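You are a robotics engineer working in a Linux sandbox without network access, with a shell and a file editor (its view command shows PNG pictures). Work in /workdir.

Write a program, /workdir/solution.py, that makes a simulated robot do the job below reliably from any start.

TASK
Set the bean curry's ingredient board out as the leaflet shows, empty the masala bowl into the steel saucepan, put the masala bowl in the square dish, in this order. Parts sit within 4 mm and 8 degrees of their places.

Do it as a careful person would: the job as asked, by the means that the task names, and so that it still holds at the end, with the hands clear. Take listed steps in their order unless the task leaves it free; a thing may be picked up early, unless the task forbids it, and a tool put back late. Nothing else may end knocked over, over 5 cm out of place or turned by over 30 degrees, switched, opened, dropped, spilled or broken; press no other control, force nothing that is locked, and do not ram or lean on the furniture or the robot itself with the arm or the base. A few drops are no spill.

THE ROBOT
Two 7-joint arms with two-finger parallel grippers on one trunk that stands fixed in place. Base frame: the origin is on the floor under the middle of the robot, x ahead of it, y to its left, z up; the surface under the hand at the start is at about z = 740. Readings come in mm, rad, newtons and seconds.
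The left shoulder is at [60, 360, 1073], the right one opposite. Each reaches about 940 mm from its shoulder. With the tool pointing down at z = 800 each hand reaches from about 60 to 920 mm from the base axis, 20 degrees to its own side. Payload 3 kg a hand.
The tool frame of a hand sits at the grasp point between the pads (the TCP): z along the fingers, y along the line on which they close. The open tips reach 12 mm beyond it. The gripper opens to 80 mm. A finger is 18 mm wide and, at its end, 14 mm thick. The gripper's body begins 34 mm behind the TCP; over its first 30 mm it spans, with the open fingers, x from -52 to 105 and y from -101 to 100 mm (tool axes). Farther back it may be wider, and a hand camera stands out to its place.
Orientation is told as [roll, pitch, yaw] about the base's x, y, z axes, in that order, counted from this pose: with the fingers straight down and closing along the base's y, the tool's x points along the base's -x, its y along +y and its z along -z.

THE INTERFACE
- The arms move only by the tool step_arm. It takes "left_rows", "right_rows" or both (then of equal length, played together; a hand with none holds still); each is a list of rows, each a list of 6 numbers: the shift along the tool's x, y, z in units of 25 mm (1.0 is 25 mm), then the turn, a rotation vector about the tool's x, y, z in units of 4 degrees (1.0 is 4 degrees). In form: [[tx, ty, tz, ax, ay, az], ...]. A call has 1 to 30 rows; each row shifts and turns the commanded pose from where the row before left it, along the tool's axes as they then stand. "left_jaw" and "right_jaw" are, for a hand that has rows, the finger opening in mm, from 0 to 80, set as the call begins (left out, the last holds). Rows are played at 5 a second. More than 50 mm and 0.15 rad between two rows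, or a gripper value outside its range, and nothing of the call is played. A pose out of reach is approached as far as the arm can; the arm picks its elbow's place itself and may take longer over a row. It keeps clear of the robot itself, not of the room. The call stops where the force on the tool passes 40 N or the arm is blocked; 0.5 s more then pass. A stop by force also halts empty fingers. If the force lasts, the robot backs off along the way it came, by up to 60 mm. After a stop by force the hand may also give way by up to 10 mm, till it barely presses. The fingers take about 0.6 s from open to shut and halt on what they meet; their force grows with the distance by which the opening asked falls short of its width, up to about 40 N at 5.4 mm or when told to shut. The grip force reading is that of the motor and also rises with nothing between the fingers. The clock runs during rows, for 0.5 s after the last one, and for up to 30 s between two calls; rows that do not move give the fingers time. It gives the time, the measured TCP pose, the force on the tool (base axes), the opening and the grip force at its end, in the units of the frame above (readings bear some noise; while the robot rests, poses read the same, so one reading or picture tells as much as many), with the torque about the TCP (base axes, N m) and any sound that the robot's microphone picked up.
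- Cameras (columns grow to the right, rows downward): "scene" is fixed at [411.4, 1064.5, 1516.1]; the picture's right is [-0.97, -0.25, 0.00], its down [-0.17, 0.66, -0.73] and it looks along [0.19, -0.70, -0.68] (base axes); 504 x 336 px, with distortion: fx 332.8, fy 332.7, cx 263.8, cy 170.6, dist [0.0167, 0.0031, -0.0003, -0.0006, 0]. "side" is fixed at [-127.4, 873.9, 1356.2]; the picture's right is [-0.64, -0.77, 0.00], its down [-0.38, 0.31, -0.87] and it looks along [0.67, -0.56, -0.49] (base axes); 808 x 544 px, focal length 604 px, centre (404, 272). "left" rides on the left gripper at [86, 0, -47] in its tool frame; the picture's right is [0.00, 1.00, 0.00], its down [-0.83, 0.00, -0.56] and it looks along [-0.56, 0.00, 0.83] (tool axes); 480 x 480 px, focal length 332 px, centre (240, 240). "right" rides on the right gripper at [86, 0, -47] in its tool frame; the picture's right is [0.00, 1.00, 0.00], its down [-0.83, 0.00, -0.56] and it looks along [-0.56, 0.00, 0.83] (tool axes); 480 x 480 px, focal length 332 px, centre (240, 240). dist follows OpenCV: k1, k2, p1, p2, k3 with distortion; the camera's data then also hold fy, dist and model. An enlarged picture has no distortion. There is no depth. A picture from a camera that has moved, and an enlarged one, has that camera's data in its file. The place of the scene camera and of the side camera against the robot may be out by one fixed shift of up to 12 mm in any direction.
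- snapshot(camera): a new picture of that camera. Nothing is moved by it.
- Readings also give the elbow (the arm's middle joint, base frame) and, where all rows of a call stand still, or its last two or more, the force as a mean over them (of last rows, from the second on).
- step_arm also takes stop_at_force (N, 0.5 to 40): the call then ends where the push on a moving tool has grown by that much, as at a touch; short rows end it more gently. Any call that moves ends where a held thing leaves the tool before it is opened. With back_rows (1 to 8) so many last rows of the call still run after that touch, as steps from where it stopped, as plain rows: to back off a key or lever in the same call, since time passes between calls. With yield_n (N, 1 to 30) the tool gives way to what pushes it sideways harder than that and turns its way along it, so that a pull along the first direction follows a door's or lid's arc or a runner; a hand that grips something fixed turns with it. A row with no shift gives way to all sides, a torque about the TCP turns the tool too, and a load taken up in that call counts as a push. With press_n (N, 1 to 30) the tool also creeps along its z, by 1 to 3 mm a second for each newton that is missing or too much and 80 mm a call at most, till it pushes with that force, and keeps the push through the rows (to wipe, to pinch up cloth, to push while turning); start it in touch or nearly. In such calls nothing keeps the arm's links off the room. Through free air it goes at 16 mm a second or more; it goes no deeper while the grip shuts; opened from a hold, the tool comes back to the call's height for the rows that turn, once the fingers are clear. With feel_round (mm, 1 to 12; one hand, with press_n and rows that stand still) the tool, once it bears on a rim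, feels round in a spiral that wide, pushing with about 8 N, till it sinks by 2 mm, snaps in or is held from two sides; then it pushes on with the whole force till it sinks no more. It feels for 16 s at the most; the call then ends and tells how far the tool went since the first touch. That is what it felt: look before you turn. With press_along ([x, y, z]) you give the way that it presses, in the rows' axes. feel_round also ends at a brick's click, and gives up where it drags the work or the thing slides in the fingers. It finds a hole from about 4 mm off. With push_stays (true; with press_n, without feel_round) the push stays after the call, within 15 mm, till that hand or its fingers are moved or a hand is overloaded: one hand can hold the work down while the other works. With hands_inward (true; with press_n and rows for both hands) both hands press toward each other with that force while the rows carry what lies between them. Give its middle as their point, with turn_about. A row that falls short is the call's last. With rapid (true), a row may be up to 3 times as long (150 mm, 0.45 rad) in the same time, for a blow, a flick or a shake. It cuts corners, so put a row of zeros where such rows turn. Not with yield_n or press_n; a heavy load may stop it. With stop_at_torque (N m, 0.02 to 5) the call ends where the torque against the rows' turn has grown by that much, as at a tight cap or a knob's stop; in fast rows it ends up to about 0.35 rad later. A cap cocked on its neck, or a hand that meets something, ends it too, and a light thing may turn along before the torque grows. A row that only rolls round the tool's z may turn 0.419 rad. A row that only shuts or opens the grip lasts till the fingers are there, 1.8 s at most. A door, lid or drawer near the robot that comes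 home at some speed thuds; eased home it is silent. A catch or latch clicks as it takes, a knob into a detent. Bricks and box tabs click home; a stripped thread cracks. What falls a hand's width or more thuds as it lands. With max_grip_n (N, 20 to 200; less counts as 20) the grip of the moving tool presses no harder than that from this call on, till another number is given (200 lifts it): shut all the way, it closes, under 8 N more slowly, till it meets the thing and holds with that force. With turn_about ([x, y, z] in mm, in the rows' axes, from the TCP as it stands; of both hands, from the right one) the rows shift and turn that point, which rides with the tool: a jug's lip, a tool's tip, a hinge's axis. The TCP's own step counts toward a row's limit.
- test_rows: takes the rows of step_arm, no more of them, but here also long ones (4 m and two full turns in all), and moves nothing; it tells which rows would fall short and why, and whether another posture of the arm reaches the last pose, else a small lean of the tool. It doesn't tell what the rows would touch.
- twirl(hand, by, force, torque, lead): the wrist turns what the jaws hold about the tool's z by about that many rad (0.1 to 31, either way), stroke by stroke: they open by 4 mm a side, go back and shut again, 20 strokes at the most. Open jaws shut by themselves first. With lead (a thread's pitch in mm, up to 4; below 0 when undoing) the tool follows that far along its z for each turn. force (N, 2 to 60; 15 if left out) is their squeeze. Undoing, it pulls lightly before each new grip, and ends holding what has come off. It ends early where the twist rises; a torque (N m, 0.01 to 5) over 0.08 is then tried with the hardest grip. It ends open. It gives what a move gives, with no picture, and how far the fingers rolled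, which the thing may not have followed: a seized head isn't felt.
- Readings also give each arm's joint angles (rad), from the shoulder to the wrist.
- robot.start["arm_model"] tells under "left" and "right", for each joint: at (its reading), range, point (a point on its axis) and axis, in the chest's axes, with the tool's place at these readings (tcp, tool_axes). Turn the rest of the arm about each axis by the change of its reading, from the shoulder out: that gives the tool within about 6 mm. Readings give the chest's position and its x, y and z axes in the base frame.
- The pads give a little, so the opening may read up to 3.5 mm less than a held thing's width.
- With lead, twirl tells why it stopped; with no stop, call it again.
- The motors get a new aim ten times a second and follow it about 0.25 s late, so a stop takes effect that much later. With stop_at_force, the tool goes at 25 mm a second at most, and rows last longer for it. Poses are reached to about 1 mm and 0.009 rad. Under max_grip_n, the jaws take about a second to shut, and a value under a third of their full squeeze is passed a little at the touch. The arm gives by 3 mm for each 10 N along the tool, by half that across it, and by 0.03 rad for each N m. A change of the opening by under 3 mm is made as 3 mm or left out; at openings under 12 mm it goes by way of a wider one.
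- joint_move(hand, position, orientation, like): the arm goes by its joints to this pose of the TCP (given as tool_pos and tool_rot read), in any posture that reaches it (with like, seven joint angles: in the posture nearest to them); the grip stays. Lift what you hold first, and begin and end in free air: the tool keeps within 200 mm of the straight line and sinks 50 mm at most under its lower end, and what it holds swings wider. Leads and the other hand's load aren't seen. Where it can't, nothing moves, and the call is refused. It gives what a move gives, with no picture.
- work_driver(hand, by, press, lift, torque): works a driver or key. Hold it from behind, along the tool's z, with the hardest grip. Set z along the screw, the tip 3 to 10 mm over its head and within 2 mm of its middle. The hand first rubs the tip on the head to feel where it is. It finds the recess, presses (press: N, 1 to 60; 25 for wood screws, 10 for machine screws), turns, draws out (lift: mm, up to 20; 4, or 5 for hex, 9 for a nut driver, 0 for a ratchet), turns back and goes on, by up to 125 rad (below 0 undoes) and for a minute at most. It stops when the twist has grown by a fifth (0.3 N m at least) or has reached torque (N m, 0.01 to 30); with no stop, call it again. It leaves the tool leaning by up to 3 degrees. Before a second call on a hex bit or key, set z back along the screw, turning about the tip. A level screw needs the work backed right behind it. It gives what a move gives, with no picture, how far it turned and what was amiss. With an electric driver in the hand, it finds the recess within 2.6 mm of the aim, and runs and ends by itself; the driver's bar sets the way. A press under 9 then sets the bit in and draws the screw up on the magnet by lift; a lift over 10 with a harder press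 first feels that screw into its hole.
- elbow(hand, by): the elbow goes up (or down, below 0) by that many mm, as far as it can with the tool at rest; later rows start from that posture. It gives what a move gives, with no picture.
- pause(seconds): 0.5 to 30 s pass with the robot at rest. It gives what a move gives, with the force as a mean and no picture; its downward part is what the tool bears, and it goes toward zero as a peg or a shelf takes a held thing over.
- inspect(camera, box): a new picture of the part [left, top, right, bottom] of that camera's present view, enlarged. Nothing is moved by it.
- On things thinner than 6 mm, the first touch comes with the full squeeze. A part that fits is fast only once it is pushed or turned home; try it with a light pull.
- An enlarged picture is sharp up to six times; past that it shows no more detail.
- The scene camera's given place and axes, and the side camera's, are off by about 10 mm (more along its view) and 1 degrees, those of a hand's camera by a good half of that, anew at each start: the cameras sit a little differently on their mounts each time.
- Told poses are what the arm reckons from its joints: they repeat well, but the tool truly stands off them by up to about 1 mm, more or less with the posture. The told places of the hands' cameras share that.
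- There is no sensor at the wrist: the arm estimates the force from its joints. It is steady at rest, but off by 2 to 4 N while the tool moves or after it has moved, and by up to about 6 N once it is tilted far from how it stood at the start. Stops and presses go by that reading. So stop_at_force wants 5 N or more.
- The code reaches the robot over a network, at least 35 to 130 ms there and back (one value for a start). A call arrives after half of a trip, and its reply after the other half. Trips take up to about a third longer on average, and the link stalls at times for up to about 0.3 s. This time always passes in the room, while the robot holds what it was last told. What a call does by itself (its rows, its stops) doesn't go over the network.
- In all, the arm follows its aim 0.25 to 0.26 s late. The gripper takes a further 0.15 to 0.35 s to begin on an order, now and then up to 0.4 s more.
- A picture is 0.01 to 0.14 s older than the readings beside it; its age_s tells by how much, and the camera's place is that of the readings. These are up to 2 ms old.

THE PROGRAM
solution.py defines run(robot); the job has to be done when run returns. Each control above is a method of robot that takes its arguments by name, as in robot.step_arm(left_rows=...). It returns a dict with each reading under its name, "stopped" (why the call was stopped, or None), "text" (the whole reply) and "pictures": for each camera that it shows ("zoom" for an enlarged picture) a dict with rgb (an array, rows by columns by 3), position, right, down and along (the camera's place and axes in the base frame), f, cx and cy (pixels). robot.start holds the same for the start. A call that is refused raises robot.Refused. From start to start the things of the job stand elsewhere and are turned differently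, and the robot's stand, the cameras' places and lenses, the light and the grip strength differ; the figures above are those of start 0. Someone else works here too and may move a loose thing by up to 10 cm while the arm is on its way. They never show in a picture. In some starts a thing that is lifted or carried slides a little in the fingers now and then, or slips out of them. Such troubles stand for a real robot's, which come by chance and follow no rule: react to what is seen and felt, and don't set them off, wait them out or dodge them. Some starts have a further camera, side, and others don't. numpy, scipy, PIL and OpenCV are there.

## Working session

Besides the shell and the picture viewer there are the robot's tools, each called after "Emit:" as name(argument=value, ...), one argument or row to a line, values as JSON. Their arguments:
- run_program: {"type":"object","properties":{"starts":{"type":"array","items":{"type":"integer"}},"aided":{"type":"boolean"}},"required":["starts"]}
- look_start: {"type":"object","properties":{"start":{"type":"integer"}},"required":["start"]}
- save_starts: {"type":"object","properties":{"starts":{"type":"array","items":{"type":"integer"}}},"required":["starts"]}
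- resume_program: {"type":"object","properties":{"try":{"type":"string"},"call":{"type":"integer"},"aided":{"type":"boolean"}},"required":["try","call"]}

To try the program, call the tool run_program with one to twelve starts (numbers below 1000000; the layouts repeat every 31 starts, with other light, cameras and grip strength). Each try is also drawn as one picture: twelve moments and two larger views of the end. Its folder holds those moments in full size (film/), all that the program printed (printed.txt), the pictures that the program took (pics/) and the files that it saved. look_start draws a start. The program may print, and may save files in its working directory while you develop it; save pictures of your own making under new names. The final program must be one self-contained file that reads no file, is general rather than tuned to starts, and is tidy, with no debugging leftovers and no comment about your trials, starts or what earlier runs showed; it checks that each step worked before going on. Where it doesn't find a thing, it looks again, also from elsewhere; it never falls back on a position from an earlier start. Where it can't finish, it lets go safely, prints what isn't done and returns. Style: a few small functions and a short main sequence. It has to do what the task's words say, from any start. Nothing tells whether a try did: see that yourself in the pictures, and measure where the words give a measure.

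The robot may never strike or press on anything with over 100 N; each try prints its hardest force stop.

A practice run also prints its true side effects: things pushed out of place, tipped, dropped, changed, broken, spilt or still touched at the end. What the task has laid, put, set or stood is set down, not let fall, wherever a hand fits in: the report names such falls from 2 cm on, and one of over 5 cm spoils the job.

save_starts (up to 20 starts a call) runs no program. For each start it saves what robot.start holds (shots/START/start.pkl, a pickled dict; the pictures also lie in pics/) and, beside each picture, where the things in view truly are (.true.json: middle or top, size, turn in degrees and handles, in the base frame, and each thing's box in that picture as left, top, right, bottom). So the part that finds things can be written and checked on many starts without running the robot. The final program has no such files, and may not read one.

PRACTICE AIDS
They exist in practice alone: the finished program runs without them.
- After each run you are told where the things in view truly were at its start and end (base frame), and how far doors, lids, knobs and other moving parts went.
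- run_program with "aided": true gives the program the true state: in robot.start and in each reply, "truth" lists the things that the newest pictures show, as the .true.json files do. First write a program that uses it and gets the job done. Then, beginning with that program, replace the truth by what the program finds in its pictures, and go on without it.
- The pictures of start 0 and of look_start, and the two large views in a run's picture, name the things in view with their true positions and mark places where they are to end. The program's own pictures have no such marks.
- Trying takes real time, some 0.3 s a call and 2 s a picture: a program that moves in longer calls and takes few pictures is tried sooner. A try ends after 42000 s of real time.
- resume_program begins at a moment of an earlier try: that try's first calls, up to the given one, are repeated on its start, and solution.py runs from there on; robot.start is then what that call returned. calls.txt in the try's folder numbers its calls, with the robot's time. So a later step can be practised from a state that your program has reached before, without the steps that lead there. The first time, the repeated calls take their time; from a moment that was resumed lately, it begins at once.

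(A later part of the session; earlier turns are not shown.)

View /workdir/v/ov0.png

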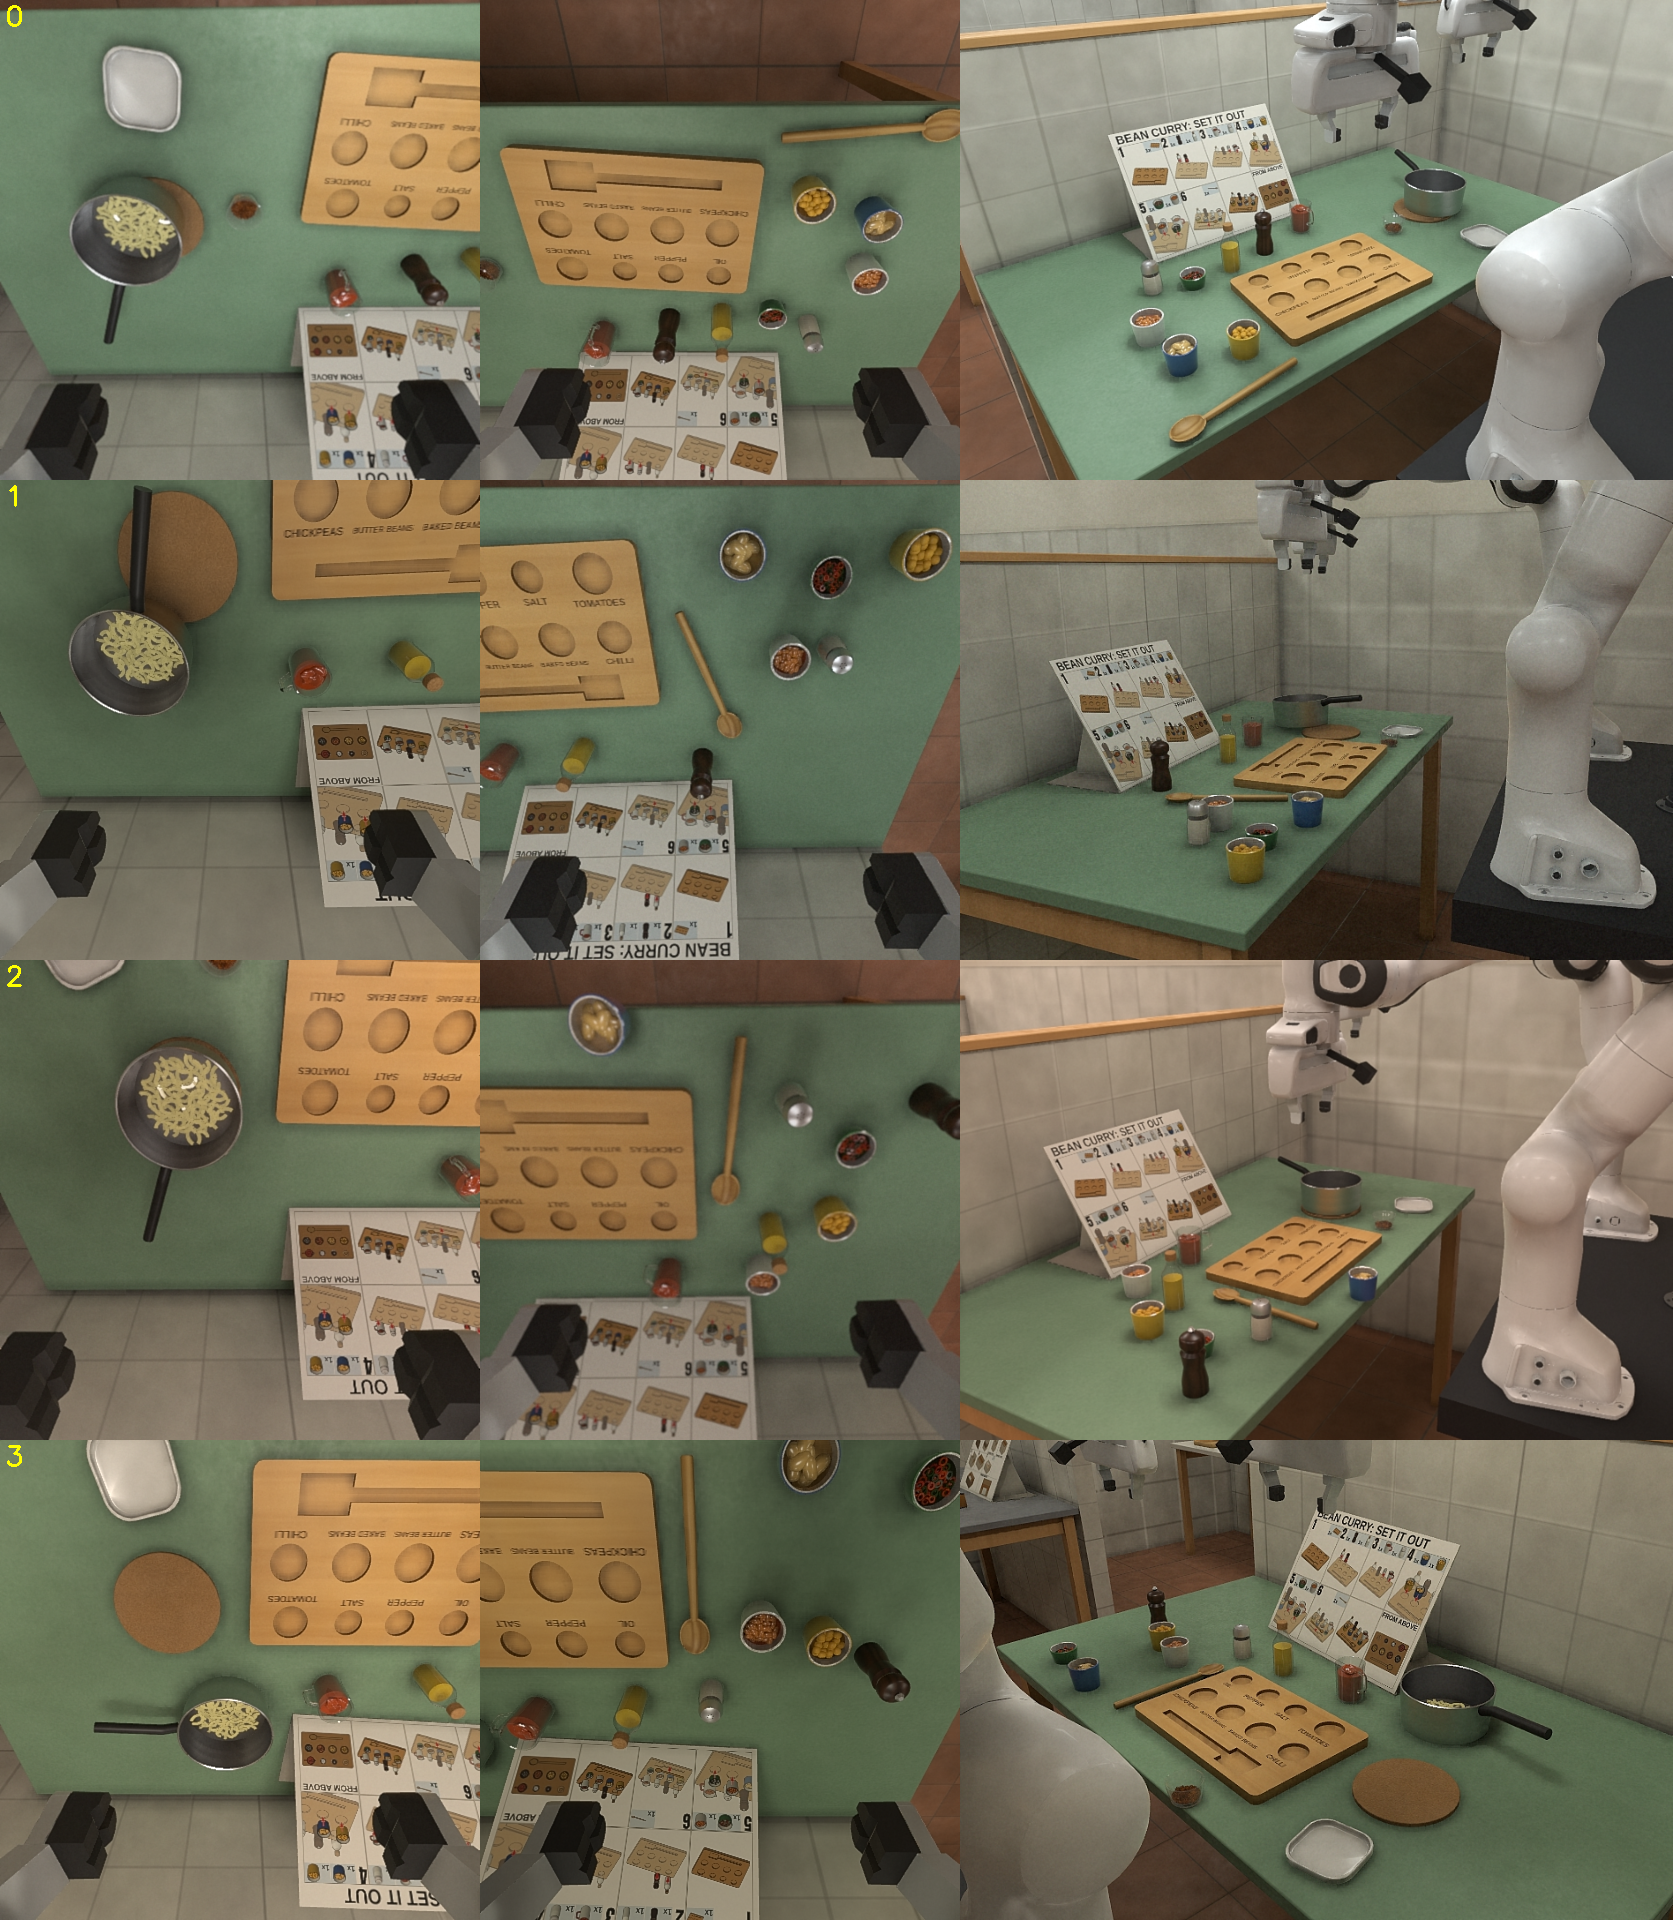

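```bash
cd /workdir; python3 - <<'E'
import json,pickle,cv2,numpy as np
ims=[]
for s in range(4,31):
    st=pickle.load(open(f'shots/{s}/start.pkl','rb'))
    P=st['pictures']
    r=cv2.resize(P['side']['rgb'],(500,336),interpolation=cv2.INTER_AREA).copy()
    cv2.putText(r,str(s),(5,25),0,0.9,(255,255,0),2)
    ims.append(r)
ims.append(ims[-1]*0)
cv2.imwrite('v/sides_a.png',np.vstack([np.hstack(ims[i*4:i*4+4]) for i in range(4)])[:,:,::-1])
cv2.imwrite('v/sides_b.png',np.vstack([np.hstack(ims[i*4:i*4+4]) for i in range(4,7)])[:,:,::-1])
from collections import defaultdict
D=defaultdict(list)
for s in range(31):
    seen={}
    for c in ['scene','side','left','right']:
        for a in json.load(open(f'shots/{s}/pics/000_{c}.true.json'))['things']: seen[a['name']]=a
    for k,a in seen.items(): D[k].append((s,a))
for k,l in D.items():
    C=np.array([a.get('centre',a.get('top')) for s,a in l])
    print(k,len(l),C.min(0),C.max(0),set(tuple(a['size']) for s,a in l))
print(D['leaflet'][:4]); print(D['square dish'][:2])
E
cat > solution.py <<'E'
def run(robot):
    r=robot.inspect(camera="side", box=[165,110,395,300])
    r=robot.inspect(camera="side", box=[165,115,285,215])
    r=robot.inspect(camera="side", box=[260,115,380,215])
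    r=robot.inspect(camera="side", box=[190,190,310,290])
    r=robot.inspect(camera="side", box=[280,170,400,270])
    print(r['text'])
    print({k:(v if k!='rgb' else v.shape) for k,v in r['pictures']['zoom'].items()})
E
```

```text
ingredient board 31 [516. -61. 749.] [676. 249. 749.] {(360.0, 244.0, 18.0)}
curry spoon 31 [417. 170. 747.] [726. 578. 747.] {(240.0, 42.0, 14.0)}
oil cruet 31 [ 521. -216.  797.] [876. 531. 797.] {(40.0, 40.0, 114.0)}
pepper grinder 31 [418.  25. 795.] [888. 653. 795.] {(41.0, 41.0, 111.0)}
salt cellar 31 [456.  19. 776.] [866. 634. 776.] {(39.0, 39.0, 72.0)}
tomato jug 31 [ 737. -159.  778.] [898. 294. 778.] {(78.0, 56.0, 75.0)}
chickpea pot 31 [458.  72. 765.] [854. 671. 765.] {(58.0, 58.0, 50.0)}
butter bean pot 31 [399. 254. 765.] [854. 609. 765.] {(58.0, 58.0, 50.0)}
baked bean pot 31 [436. -23. 765.] [869. 618. 765.] {(58.0, 58.0, 50.0)}
chilli dish 31 [404. 267. 755.] [836. 633. 755.] {(56.0, 56.0, 30.0)}
masala bowl 31 [ 352. -346.  757.] [654. 111. 757.] {(58.0, 57.0, 35.0)}
steel saucepan 31 [ 660. -492.  787.] [ 897. -172.  798.] {(292.0, 162.0, 95.0)}
saucer 31 [ 414. -468.  744.] [ 570. -164.  744.] {(92.0, 92.0)}
cork mat 18 [ 621. -403.  744.] [ 747. -146.  744.] {(160.0, 160.0, 8.0)}
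leaflet 1 [971. 131. 873.] [971. 131. 873.] {(420.0, 193.0, 265.0)}
square dish 9 [ 474. -468.  746.] [ 570. -258.  746.] {(100.0, 100.0, 12.0)}
[(7, {'name': 'leaflet', 'centre': [971.0, 131.0, 873.0], 'size': [420.0, 193.0, 265.0], 'yaw': -86.0, 'tilt': 0, 'foot_top_z': [740.0, 1005.0], 'box': [290, 302, 480, 480]})]
[(9, {'name': 'square dish', 'centre': [520.0, -258.0, 746.0], 'size': [100.0, 100.0, 12.0], 'yaw': -85.0, 'tilt': 0, 'foot_top_z': [740.0, 752.0], 'box': [110, 70, 200, 159]}), (11, {'name': 'square dish', 'centre': [523.0, -368.0, 746.0], 'size': [100.0, 100.0, 12.0], 'yaw': -97.0, 'tilt': 0, 'foot_top_z': [740.0, 752.0], 'box': [53, 67, 139, 154]})]
```

View /workdir/v/sides_a.png

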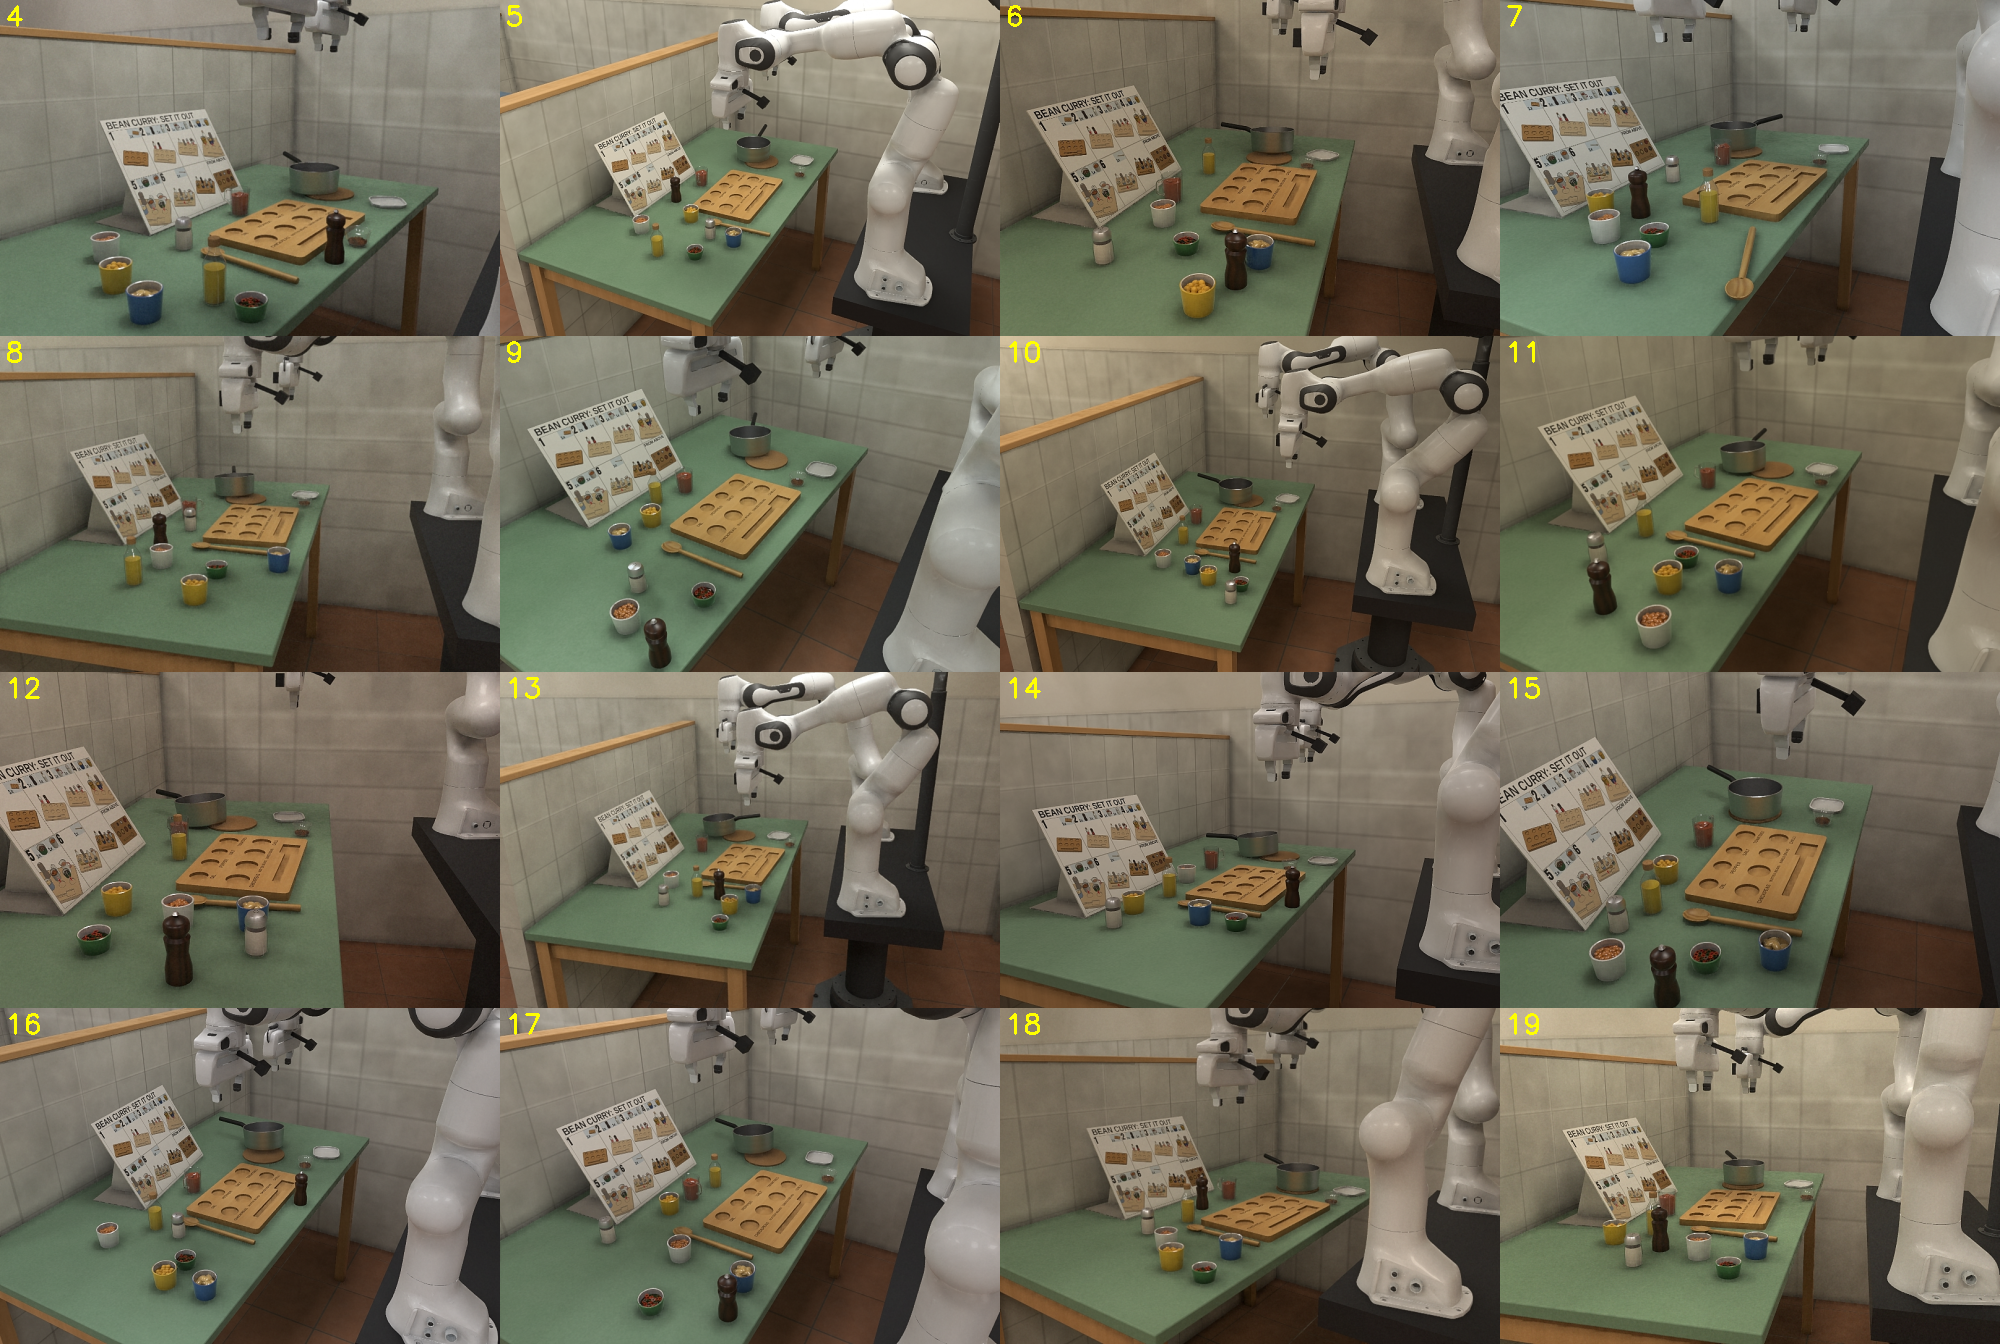

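Emit:
run_program(
  starts=[0],
  aided=true,
)

```text
start 0: the program ran to its end; ended at 0 s after 5 calls; force stops 0; side effects: none; picture: runs/003_start0/film.png
truly, at the start (base frame, mm): ingredient board middle [568.0, 249.0, 749.0], turned -94.0 degrees; curry spoon middle [417.0, 578.0, 747.0], turned 94.0 degrees; oil cruet middle [758.0, 377.0, 797.0], turned -7.0 degrees; pepper grinder middle [775.0, 276.0, 795.0], turned -3.0 degrees; salt cellar middle [790.0, 546.0, 776.0], turned -102.0 degrees; tomato jug middle [797.0, 142.0, 778.0], turned -179.0 degrees; chickpea pot middle [508.0, 506.0, 765.0], turned -135.0 degrees; butter bean pot middle [542.0, 609.0, 765.0], turned -118.0 degrees; baked bean pot middle [648.0, 618.0, 765.0], turned -63.0 degrees; chilli dish middle [757.0, 471.0, 755.0], turned 178.0 degrees; masala bowl middle [654.0, -31.0, 757.0], turned 20.0 degrees; steel saucepan middle [733.0, -226.0, 795.0], turned -19.0 degrees; saucer top [477.0, -164.0, 744.0], turned -99.0 degrees
truly, at the end (base frame, mm): ingredient board middle [568.0, 249.0, 749.0], turned -94.0 degrees; curry spoon middle [417.0, 578.0, 747.0], turned 94.0 degrees; oil cruet middle [758.0, 377.0, 797.0], turned -7.0 degrees; pepper grinder middle [775.0, 276.0, 795.0], turned -3.0 degrees; salt cellar middle [790.0, 546.0, 776.0], turned -102.0 degrees; tomato jug middle [797.0, 142.0, 778.0], turned -179.0 degrees; chickpea pot middle [508.0, 506.0, 765.0], turned -135.0 degrees; butter bean pot middle [542.0, 609.0, 765.0], turned -118.0 degrees; baked bean pot middle [648.0, 618.0, 765.0], turned -63.0 degrees; chilli dish middle [757.0, 471.0, 755.0], turned 178.0 degrees; masala bowl middle [654.0, -31.0, 757.0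], turned 20.0 degrees; steel saucepan middle [733.0, -226.0, 795.0], turned -19.0 degrees; saucer top [477.0, -164.0, 744.0], turned -99.0 degrees
5.44 times; it has an f, cx and cy of its own
{'position': array([-127.4,  873.9, 1356.2]), 'right': array([-0.6382, -0.7698,  0.    ]), 'down': array([-0.3795,  0.3146, -0.87  ]), 'along': array([ 0.6698, -0.5553, -0.493 ]), 'f': 3285.3, 'cx': 752.2, 'cy': 554.9, 'age_s': 0.1, 'rgb': (544, 808, 3)}
```

```bash
cd /workdir; ls -R runs/003_start0; cat runs/003_start0/calls.txt
```

```text
runs/003_start0:
calls.txt
film
film.png
pics
printed.txt
solution.py

runs/003_start0/film:
00_0s.png
01_0s.png
02_0s.png
03_0s.png
04_0s.png
05_0s.png
06_0s.png
07_0s.png
08_0s.png
09_0s.png
10_0s.png
11_0s.png

runs/003_start0/pics:
000_left.json
000_left.png
000_right.json
000_right.png
000_scene.json
000_scene.png
000_side.json
000_side.png
001_zoom.json
001_zoom.png
002_zoom.json
002_zoom.png
003_zoom.json
003_zoom.png
004_zoom.json
004_zoom.png
005_zoom.json
005_zoom.png
1 0.1 s inspect
2 0.1 s inspect
3 0.2 s inspect
4 0.3 s inspect
5 0.4 s inspect
```

View /workdir/runs/003_start0/film.png

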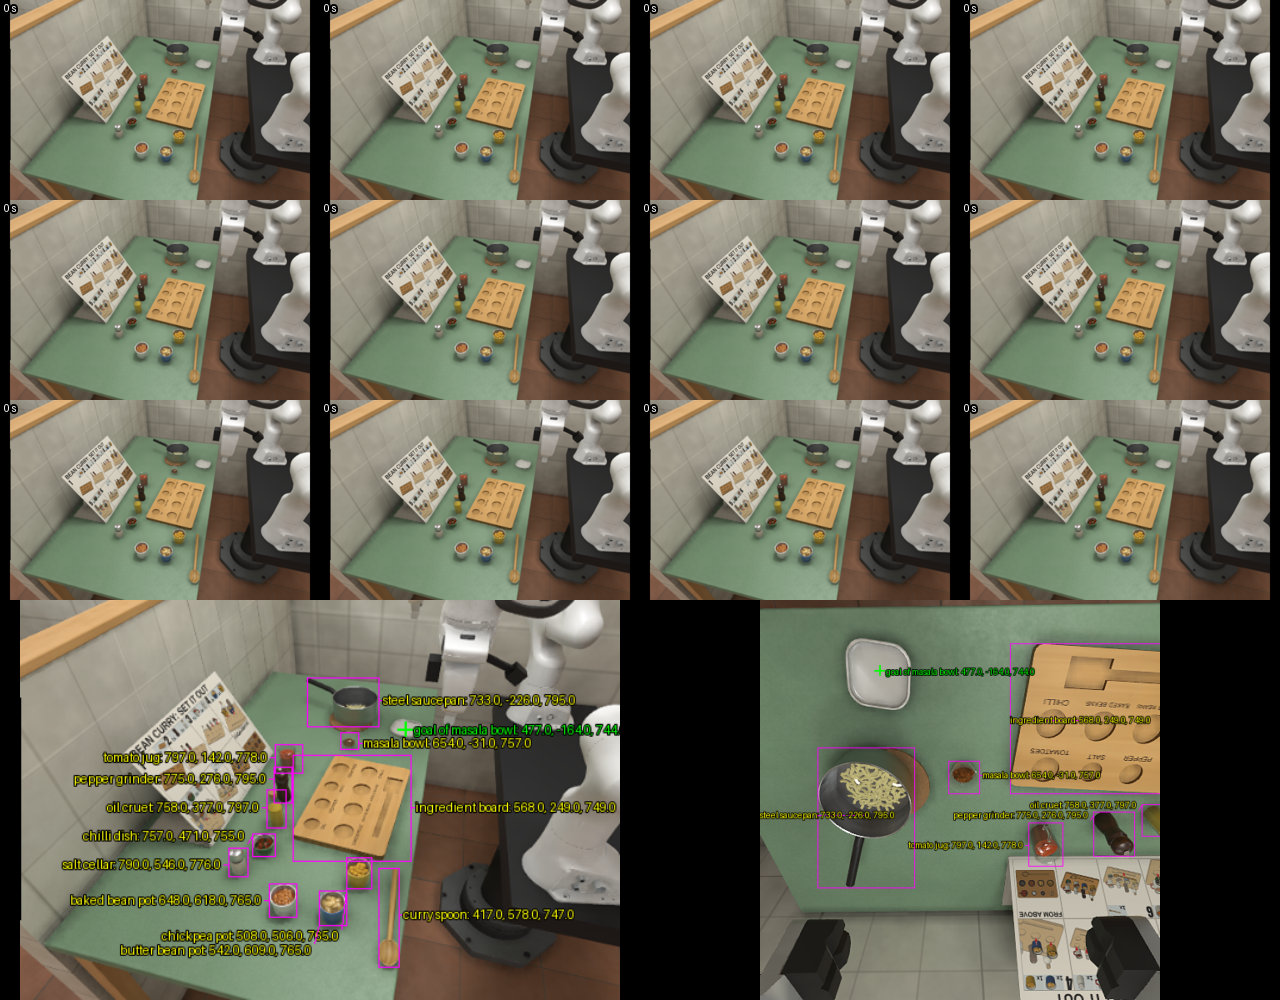

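```bash
cd /workdir; cat > lib0.py <<'E'
import numpy as np, time, pickle
from scipy.spatial.transform import Rotation as Rot
R0=np.diag([-1.,1,-1])
def ori(yaw=0,pitch=0,roll=0):
    return Rot.from_euler('xyz',[roll,pitch,yaw],degrees=True).as_matrix()@R0
class B:
    def __init__(s,robot):
        s.robot=robot; s.r=dict(robot.start); s.log=[]
    def pose(s,h):
        return np.array(s.r[h+'_tool_pos']),Rot.from_euler('xyz',s.r[h+'_tool_rot']).as_matrix()@R0
    def rows(s,h,p,R,step=40,turn=7):
        p0,Ra=s.pose(h); p=np.array(p,float)
        rv=Rot.from_matrix(Ra.T@R).as_rotvec()
        n=int(max(1,np.ceil(np.linalg.norm(p-p0)/step),np.ceil(np.degrees(np.linalg.norm(rv))/turn)))
        out=[]
        for i in range(n):
            Ri=Ra@Rot.from_rotvec(rv*i/n).as_matrix()
            out.append([*(Ri.T@(p-p0)/n/25),*(np.degrees(rv)/n/4)])
        return [[float(v) for v in r] for r in out]
    def go(s,h,p,R,jaw=None,step=40,turn=7,**kw):
        rows=s.rows(h,p,R,step,turn)
        for i in range(0,len(rows),30):
            a={h+'_rows':rows[i:i+30]}
            if jaw is not None: a[h+'_jaw']=jaw
            r=s.robot.step_arm(**a,**kw); s.r.update(r)
        q,Q=s.pose(h)
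        print('go',h,np.round(p,1),'err',np.round(q-p,1),np.round(np.degrees(Rot.from_matrix(Q@R.T).as_rotvec()),2),r['stopped'],list(r.get('pictures',{})),'t',r['time'],flush=True)
        return r
    def snap(s,cam,tag='',box=None):
        r=s.robot.snapshot(camera=cam) if box is None else s.robot.inspect(camera=cam,box=box)
        pic=r['pictures'][cam if box is None else 'zoom']
        s.log.append(dict(tag=tag,cam=cam,pic=pic,r={k:v for k,v in s.r.items() if k not in('pictures',)},truth=r.get('truth')))
        return r
    def save(s,name='log.pkl'):
        pickle.dump(s.log,open(name,'wb'))
E
cat lib0.py > solution.py; cat >> solution.py <<'E'
def run(robot):
    b=B(robot)
    t=time.time()
    r=b.go('left',[600,270,1130],ori(0,-22))
    print(r['text']); print(list(r)); print(time.time()-t)
    t=time.time()
    r=b.snap('left'); print(r['text']); print(list(r)); print(time.time()-t)
    b.snap('left',box=[80,80,400,400])
    for bx in ([90,120,250,280],[230,120,390,280],[90,240,250,400],[230,240,390,400]):
        b.snap('left',box=bx)
    r=robot.test_rows(left_rows=b.rows('left',[900,0,800],ori(0,0)))
    print(r)
    r=robot.test_rows(left_rows=b.rows('left',[700,200,900],ori(0,0)))
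    print(r)
    b.save()
E
```

```text
(no output)
```

Emit:
run_program(
  starts=[0],
  aided=true,
)

```text
start 0: the program ran to its end; ended at 3 s after 9 calls; force stops 0; side effects: none; picture: runs/004_start0/film.png
truly, at the start (base frame, mm): ingredient board middle [568.0, 249.0, 749.0], turned -94.0 degrees; curry spoon middle [417.0, 578.0, 747.0], turned 94.0 degrees; oil cruet middle [758.0, 377.0, 797.0], turned -7.0 degrees; pepper grinder middle [775.0, 276.0, 795.0], turned -3.0 degrees; salt cellar middle [790.0, 546.0, 776.0], turned -102.0 degrees; tomato jug middle [797.0, 142.0, 778.0], turned -179.0 degrees; chickpea pot middle [508.0, 506.0, 765.0], turned -135.0 degrees; butter bean pot middle [542.0, 609.0, 765.0], turned -118.0 degrees; baked bean pot middle [648.0, 618.0, 765.0], turned -63.0 degrees; chilli dish middle [757.0, 471.0, 755.0], turned 178.0 degrees; masala bowl middle [654.0, -31.0, 757.0], turned 20.0 degrees; steel saucepan middle [733.0, -226.0, 795.0], turned -19.0 degrees; saucer top [477.0, -164.0, 744.0], turned -99.0 degrees
truly, at the end (base frame, mm): ingredient board middle [568.0, 249.0, 749.0], turned -94.0 degrees; curry spoon middle [417.0, 578.0, 747.0], turned 94.0 degrees; oil cruet middle [758.0, 377.0, 797.0], turned -7.0 degrees; pepper grinder middle [775.0, 276.0, 795.0], turned -3.0 degrees; salt cellar middle [790.0, 546.0, 776.0], turned -102.0 degrees; tomato jug middle [797.0, 142.0, 778.0], turned -179.0 degrees; chickpea pot middle [508.0, 506.0, 765.0], turned -135.0 degrees; butter bean pot middle [542.0, 609.0, 765.0], turned -118.0 degrees; baked bean pot middle [648.0, 618.0, 765.0], turned -63.0 degrees; chilli dish middle [757.0, 471.0, 755.0], turned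 178.0 degrees; masala bowl middle [654.0, -31.0, 757.0], turned 20.0 degrees; steel saucepan middle [733.0, -226.0, 795.0], turned -19.0 degrees; saucer top [477.0, -164.0, 744.0], turned -99.0 degrees
, 'yaw': -63.0, 'tilt': 0, 'foot_top_z': [740.0, 790.0]}, {'name': 'chilli dish', 'centre': [757.0, 471.0, 755.0], 'size': [56.0, 56.0, 30.0], 'yaw': 178.0, 'tilt': 0, 'foot_top_z': [740.0, 770.0]}, {'name': 'masala bowl', 'centre': [654.0, -31.0, 757.0], 'size': [58.0, 57.0, 35.0], 'yaw': 20.0, 'tilt': 0, 'foot_top_z': [740.0, 775.0]}, {'name': 'steel saucepan', 'centre': [733.0, -226.0, 795.0], 'size': [292.0, 162.0, 95.0], 'yaw': -19.0, 'tilt': 0, 'foot_top_z': [748.0, 843.0]}, {'name': 'saucer', 'top': [477.0, -164.0, 744.0], 'size': [92.0, 92.0], 'yaw': -99.0}], 'pictures': {}}
{'stopped': None, 'text': 'every row is in reach', 'every row is in reach': '', 'truth': [{'name': 'ingredient board', 'centre': [568.0, 249.0, 749.0], 'size': [360.0, 244.0, 18.0], 'yaw': -94.0, 'tilt': 0, 'foot_top_z': [740.0, 758.0]}, {'name': 'curry spoon', 'centre': [417.0, 578.0, 747.0], 'size': [240.0, 42.0, 14.0], 'yaw': 94.0, 'tilt': 0, 'foot_top_z': [740.0, 754.0]}, {'name': 'oil cruet', 'centre': [758.0, 377.0, 797.0], 'size': [40.0, 40.0, 114.0], 'yaw': -7.0, 'tilt': 0, 'foot_top_z': [740.0, 854.0]}, {'name': 'pepper grinder', 'centre': [775.0, 276.0, 795.0], 'size': [41.0, 41.0, 111.0], 'yaw': -3.0, 'tilt': 0, 'foot_top_z': [740.0, 851.0]}, {'name': 'salt cellar', 'centre': [790.0, 546.0, 776.0], 'size': [39.0, 39.0, 72.0], 'yaw': -102.0, 'tilt': 0, 'foot_top_z': [740.0, 812.0]}, {'name': 'tomato jug', 'centre': [797.0, 142.0, 778.0], 'size': [78.0, 56.0, 75.0], 'yaw': -179.0, 'tilt': 0, 'foot_top_z': [740.0, 815.0]}, {'name': 'chickpea pot', 'centre': [508.0, 506.0, 765.0], 'size':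 [58.0, 58.0, 50.0], 'yaw': -135.0, 'tilt': 0, 'foot_top_z': [740.0, 790.0]}, {'name': 'butter bean pot', 'centre': [542.0, 609.0, 765.0], 'size': [58.0, 58.0, 50.0], 'yaw': -118.0, 'tilt': 0, 'foot_top_z': [740.0, 790.0]}, {'name': 'baked bean pot', 'centre': [648.0, 618.0, 765.0], 'size': [58.0, 58.0, 50.0], 'yaw': -63.0, 'tilt': 0, 'foot_top_z': [740.0, 790.0]}, {'name': 'chilli dish', 'centre': [757.0, 471.0, 755.0], 'size': [56.0, 56.0, 30.0], 'yaw': 178.0, 'tilt': 0, 'foot_top_z': [740.0, 770.0]}, {'name': 'masala bowl', 'centre': [654.0, -31.0, 757.0], 'size': [58.0, 57.0, 35.0], 'yaw': 20.0, 'tilt': 0, 'foot_top_z': [740.0, 775.0]}, {'name': 'steel saucepan', 'centre': [733.0, -226.0, 795.0], 'size': [292.0, 162.0, 95.0], 'yaw': -19.0, 'tilt': 0, 'foot_top_z': [748.0, 843.0]}, {'name': 'saucer', 'top': [477.0, -164.0, 744.0], 'size': [92.0, 92.0], 'yaw': -99.0}], 'pictures': {}}
```

```bash
cd /workdir; cut -c1-400 runs/004_start0/printed.txt; ls runs/004_start0 runs/004_start0/pics; python3 - <<'E'
import cv2,numpy as np,glob
f=sorted(glob.glob('runs/004_start0/pics/*zoom.png'))
im=[cv2.imread(a)[::-1,::-1] for a in f]
cv2.imwrite('v/leaf.png',np.hstack([cv2.resize(im[0],(960,960)),np.vstack([np.hstack([im[4],im[3]]),np.hstack([im[2],im[1]])])]))
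E
```

```text
go left [ 600  270 1130] err [ 0.  -0.3  0.3] [-0.11  0.06  0.07] None [] t 2.0
time: 2.0
left_tool_pos: [600.0, 269.7, 1130.3]
left_tool_rot: [-0.002, -0.383, 0.002]
left_force: [-0.1, 0.0, 0.3]
left_torque: [-0.21, 0.03, 0.02]
left_opening: 80.0
left_grip_force: 0.1
left_joint angles: [0.044, -0.218, 0.129, 2.281, -0.054, 0.702, 0.211]
left_elbow: [70.8, 348.9, 1398.9]
right_tool_pos: [483.6, -33.8, 1185.8]
right_tool_rot: [0.0, 0.0, 0.0]
right_force: [0.3, -1.3, 0.2]
right_torque: [0.1, -0.04, -0.12]
right_opening: 80.0
right_grip_force: 0.0
right_joint angles: [0.569, -0.089, 0.084, 1.878, 0.007, 1.353, 0.649]
right_elbow: [101.0, -325.0, 1394.9]
left joints allow a turn about the tool's z of: [4.014, -1.92]
chest position: [-0.2, -0.1, 1072.9]
chest axes: [[1.0, 0.0, 0.0002], [0.0, 1.0, 0.0], [-0.0002, 0.0, 1.0]]
['stopped', 'text', 'time', 'left_tool_pos', 'left_tool_rot', 'left_force', 'left_torque', 'left_opening', 'left_grip_force', 'left_joint angles', 'left_elbow', 'right_tool_pos', 'right_tool_rot', 'right_force', 'right_torque', 'right_opening', 'right_grip_force', 'right_joint angles', 'right_elbow', "left joints allow a turn about the tool's z of", 'chest position', 'chest axes', 'truth', 'pictur
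1.8153977394104004
taken
['stopped', 'text', 'taken', 'truth', 'pictures']
0.7357635498046875
{'stopped': None, 'text': 'left hand would fall short: row 11, 12, 13, 14 (row 11: the arm is stretched; short by 10.0 mm and 0.0 rad; no clear posture reaches the last pose from here)', 'left hand would fall short': 'row 11, 12, 13, 14 (row 11: the arm is stretched; short by 10.0 mm and 0.0 rad; no clear posture reaches the last pose from here)', 'truth': [{'name': 'ingredient board', 'centre': [
{'stopped': None, 'text': 'every row is in reach', 'every row is in reach': '', 'truth': [{'name': 'ingredient board', 'centre': [568.0, 249.0, 749.0], 'size': [360.0, 244.0, 18.0], 'yaw': -94.0, 'tilt': 0, 'foot_top_z': [740.0, 758.0]}, {'name': 'curry spoon', 'centre': [417.0, 578.0, 747.0], 'size': [240.0, 42.0, 14.0], 'yaw': 94.0, 'tilt': 0, 'foot_top_z': [740.0, 754.0]}, {'name': 'oil cruet',
runs/004_start0:
calls.txt
film
film.png
log.pkl
pics
printed.txt
solution.py

runs/004_start0/pics:
000_left.json
000_left.png
000_right.json
000_right.png
000_scene.json
000_scene.png
000_side.json
000_side.png
002_left.json
002_left.png
003_zoom.json
003_zoom.png
004_zoom.json
004_zoom.png
005_zoom.json
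005_zoom.png
006_zoom.json
006_zoom.png
007_zoom.json
007_zoom.png
```

View /workdir/v/leaf.png

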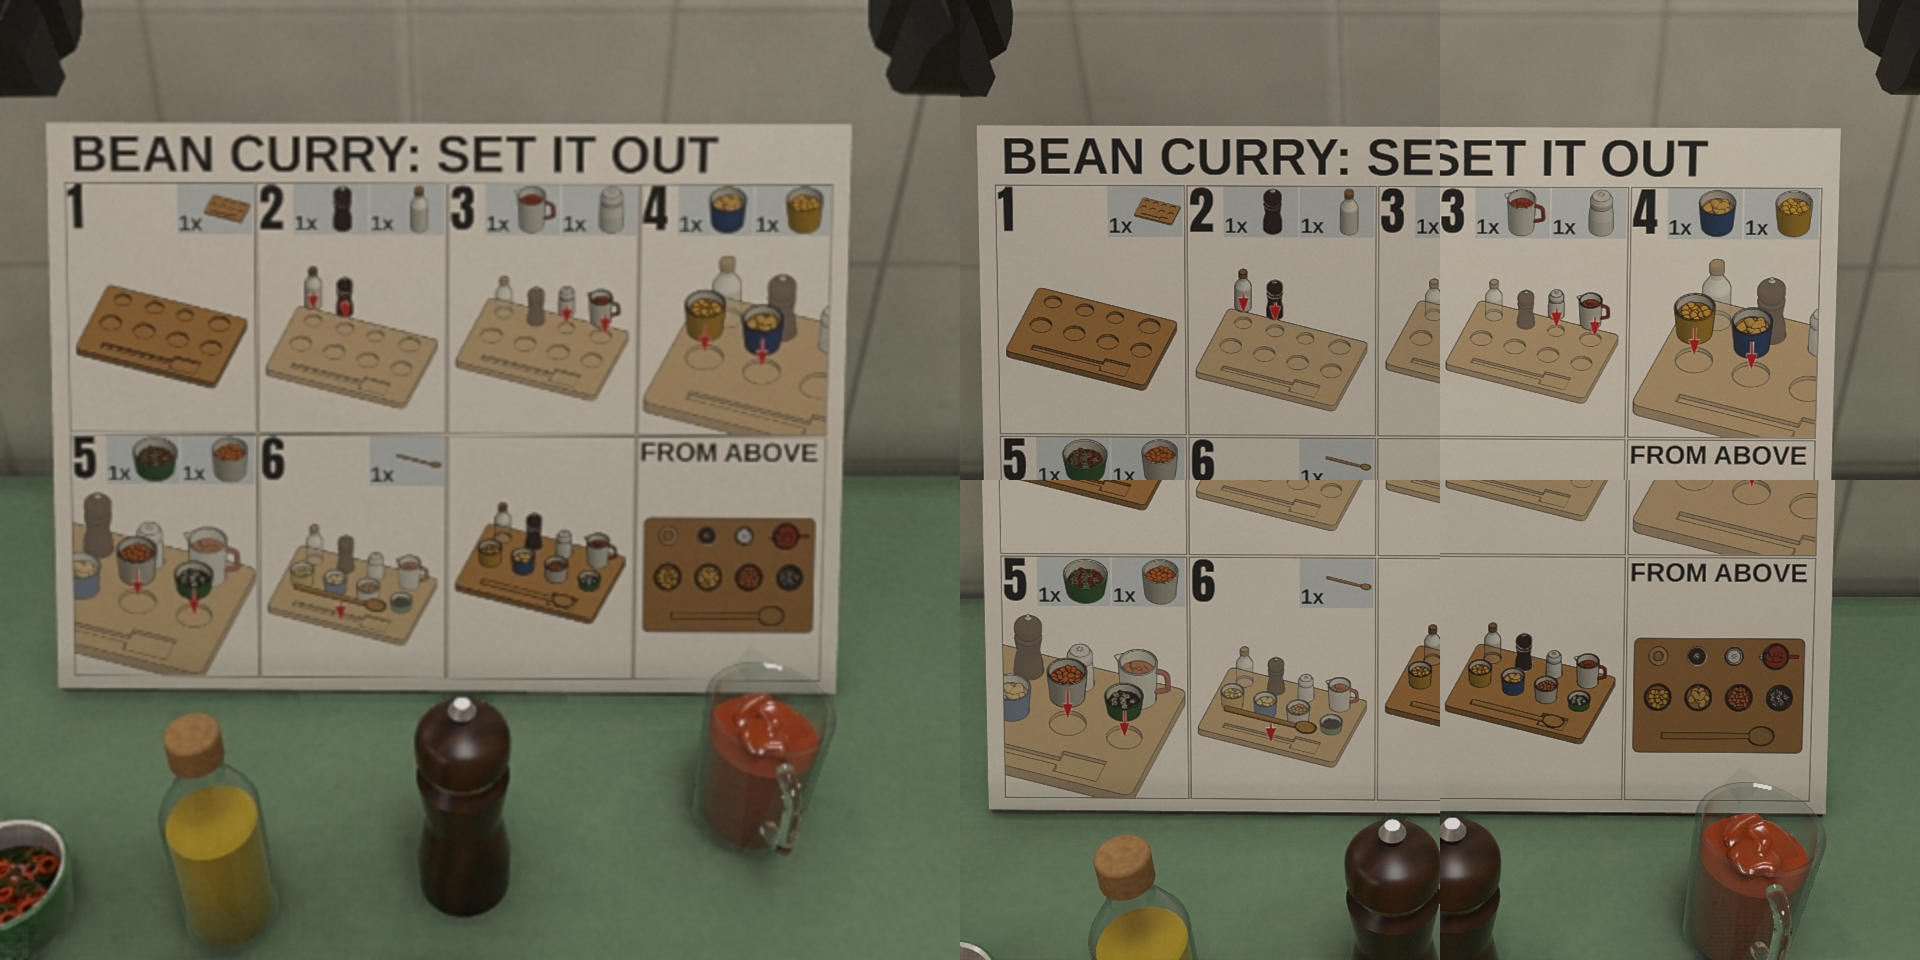

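```bash
cd /workdir; cat >> lib0.py <<'E'
CAM=np.array([86.,0,-47]); ALONG=np.array([-0.5627,0,0.8267])
def view_pose(target,dist,yaw,pitch):
    R=ori(yaw,pitch)
    return np.array(target)-dist*(R@ALONG)-R@CAM,R
def proj(pic,P):
    d=np.atleast_2d(P)-pic['position']; z=d@pic['along']
    return np.c_[pic['cx']+pic['f']*(d@pic['right'])/z,pic['cy']+pic['f']*(d@pic['down'])/z]
def zoom_box(pic,c,r):
    u=proj(pic,c)[0]; h=pic['f']*r/np.linalg.norm(np.array(c)-pic['position'])
    H,W=pic['rgb'].shape[:2]
    return [float(max(0,u[0]-h*W/H)),float(max(0,u[1]-h)),float(min(W,u[0]+h*W/H)),float(min(H,u[1]+h))]
E
cat lib0.py > solution.py; cat >> solution.py <<'E'
def run(robot):
    b=B(robot)
    T={a['name']:a for a in robot.start['truth']}
    b.go('right',[450,-350,1185],ori(0,0))
    side=robot.start['pictures']['side']
    p=np.array([520,330,1080.])
    v=p+[0,0,50]-side['position']; v/=np.linalg.norm(v)
    z=np.array([0,0,-1.]); z-=v*(v@z); z/=np.linalg.norm(z)
    for k,R in enumerate([np.c_[-v,np.cross(z,-v),z],np.c_[np.cross(-v,z),-v,z]]):
        if k==1 and R[0,0]>0: R=R@np.diag([-1.,-1,1])
        for jaw in (80,30):
            b.go('left',p,R,jaw=jaw); b.r.update(robot.pause(seconds=1))
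            b.snap('side','hand',zoom_box(side,p-R[:,2]*90,130))
            b.snap('side','fing',zoom_box(side,p-R[:,2]*15,45))
    c=np.array(T['ingredient board']['centre'])+[0,0,9]
    for yaw,pitch,d in [(0,0,400),(0,30,330),(-60,15,350),(-110,15,350),(60,15,350),(0,15,260)]:
        b.go('left',*view_pose(c,d,yaw,pitch),jaw=80)
        pic=b.snap('left','board')['pictures']['left']
        if pitch==30:
            for bx in ([20,80,260,320],[220,80,460,320],[20,160,260,400],[220,160,460,400]): b.snap('left','boardz',bx)
    for n,a in T.items():
        if n in('ingredient board',): continue
        c=np.array(a.get('centre',a.get('top')))
        h='left' if c[1]>100 else 'right'
        if h=='right' and b.pose('left')[0][1]<550: b.go('left',[400,600,1100],ori(0,0))
        for yaw,pitch,d in [(0,-20,330),(20,20,300)]:
            b.go(h,*view_pose(c,d,yaw,pitch),jaw=80)
            pic=b.snap(h,'obj '+n)['pictures'][h]
            b.snap(h,'zoom '+n,zoom_box(pic,c,max(a['size'])*0.62))
    b.save()
E
```

```text
(no output)
```

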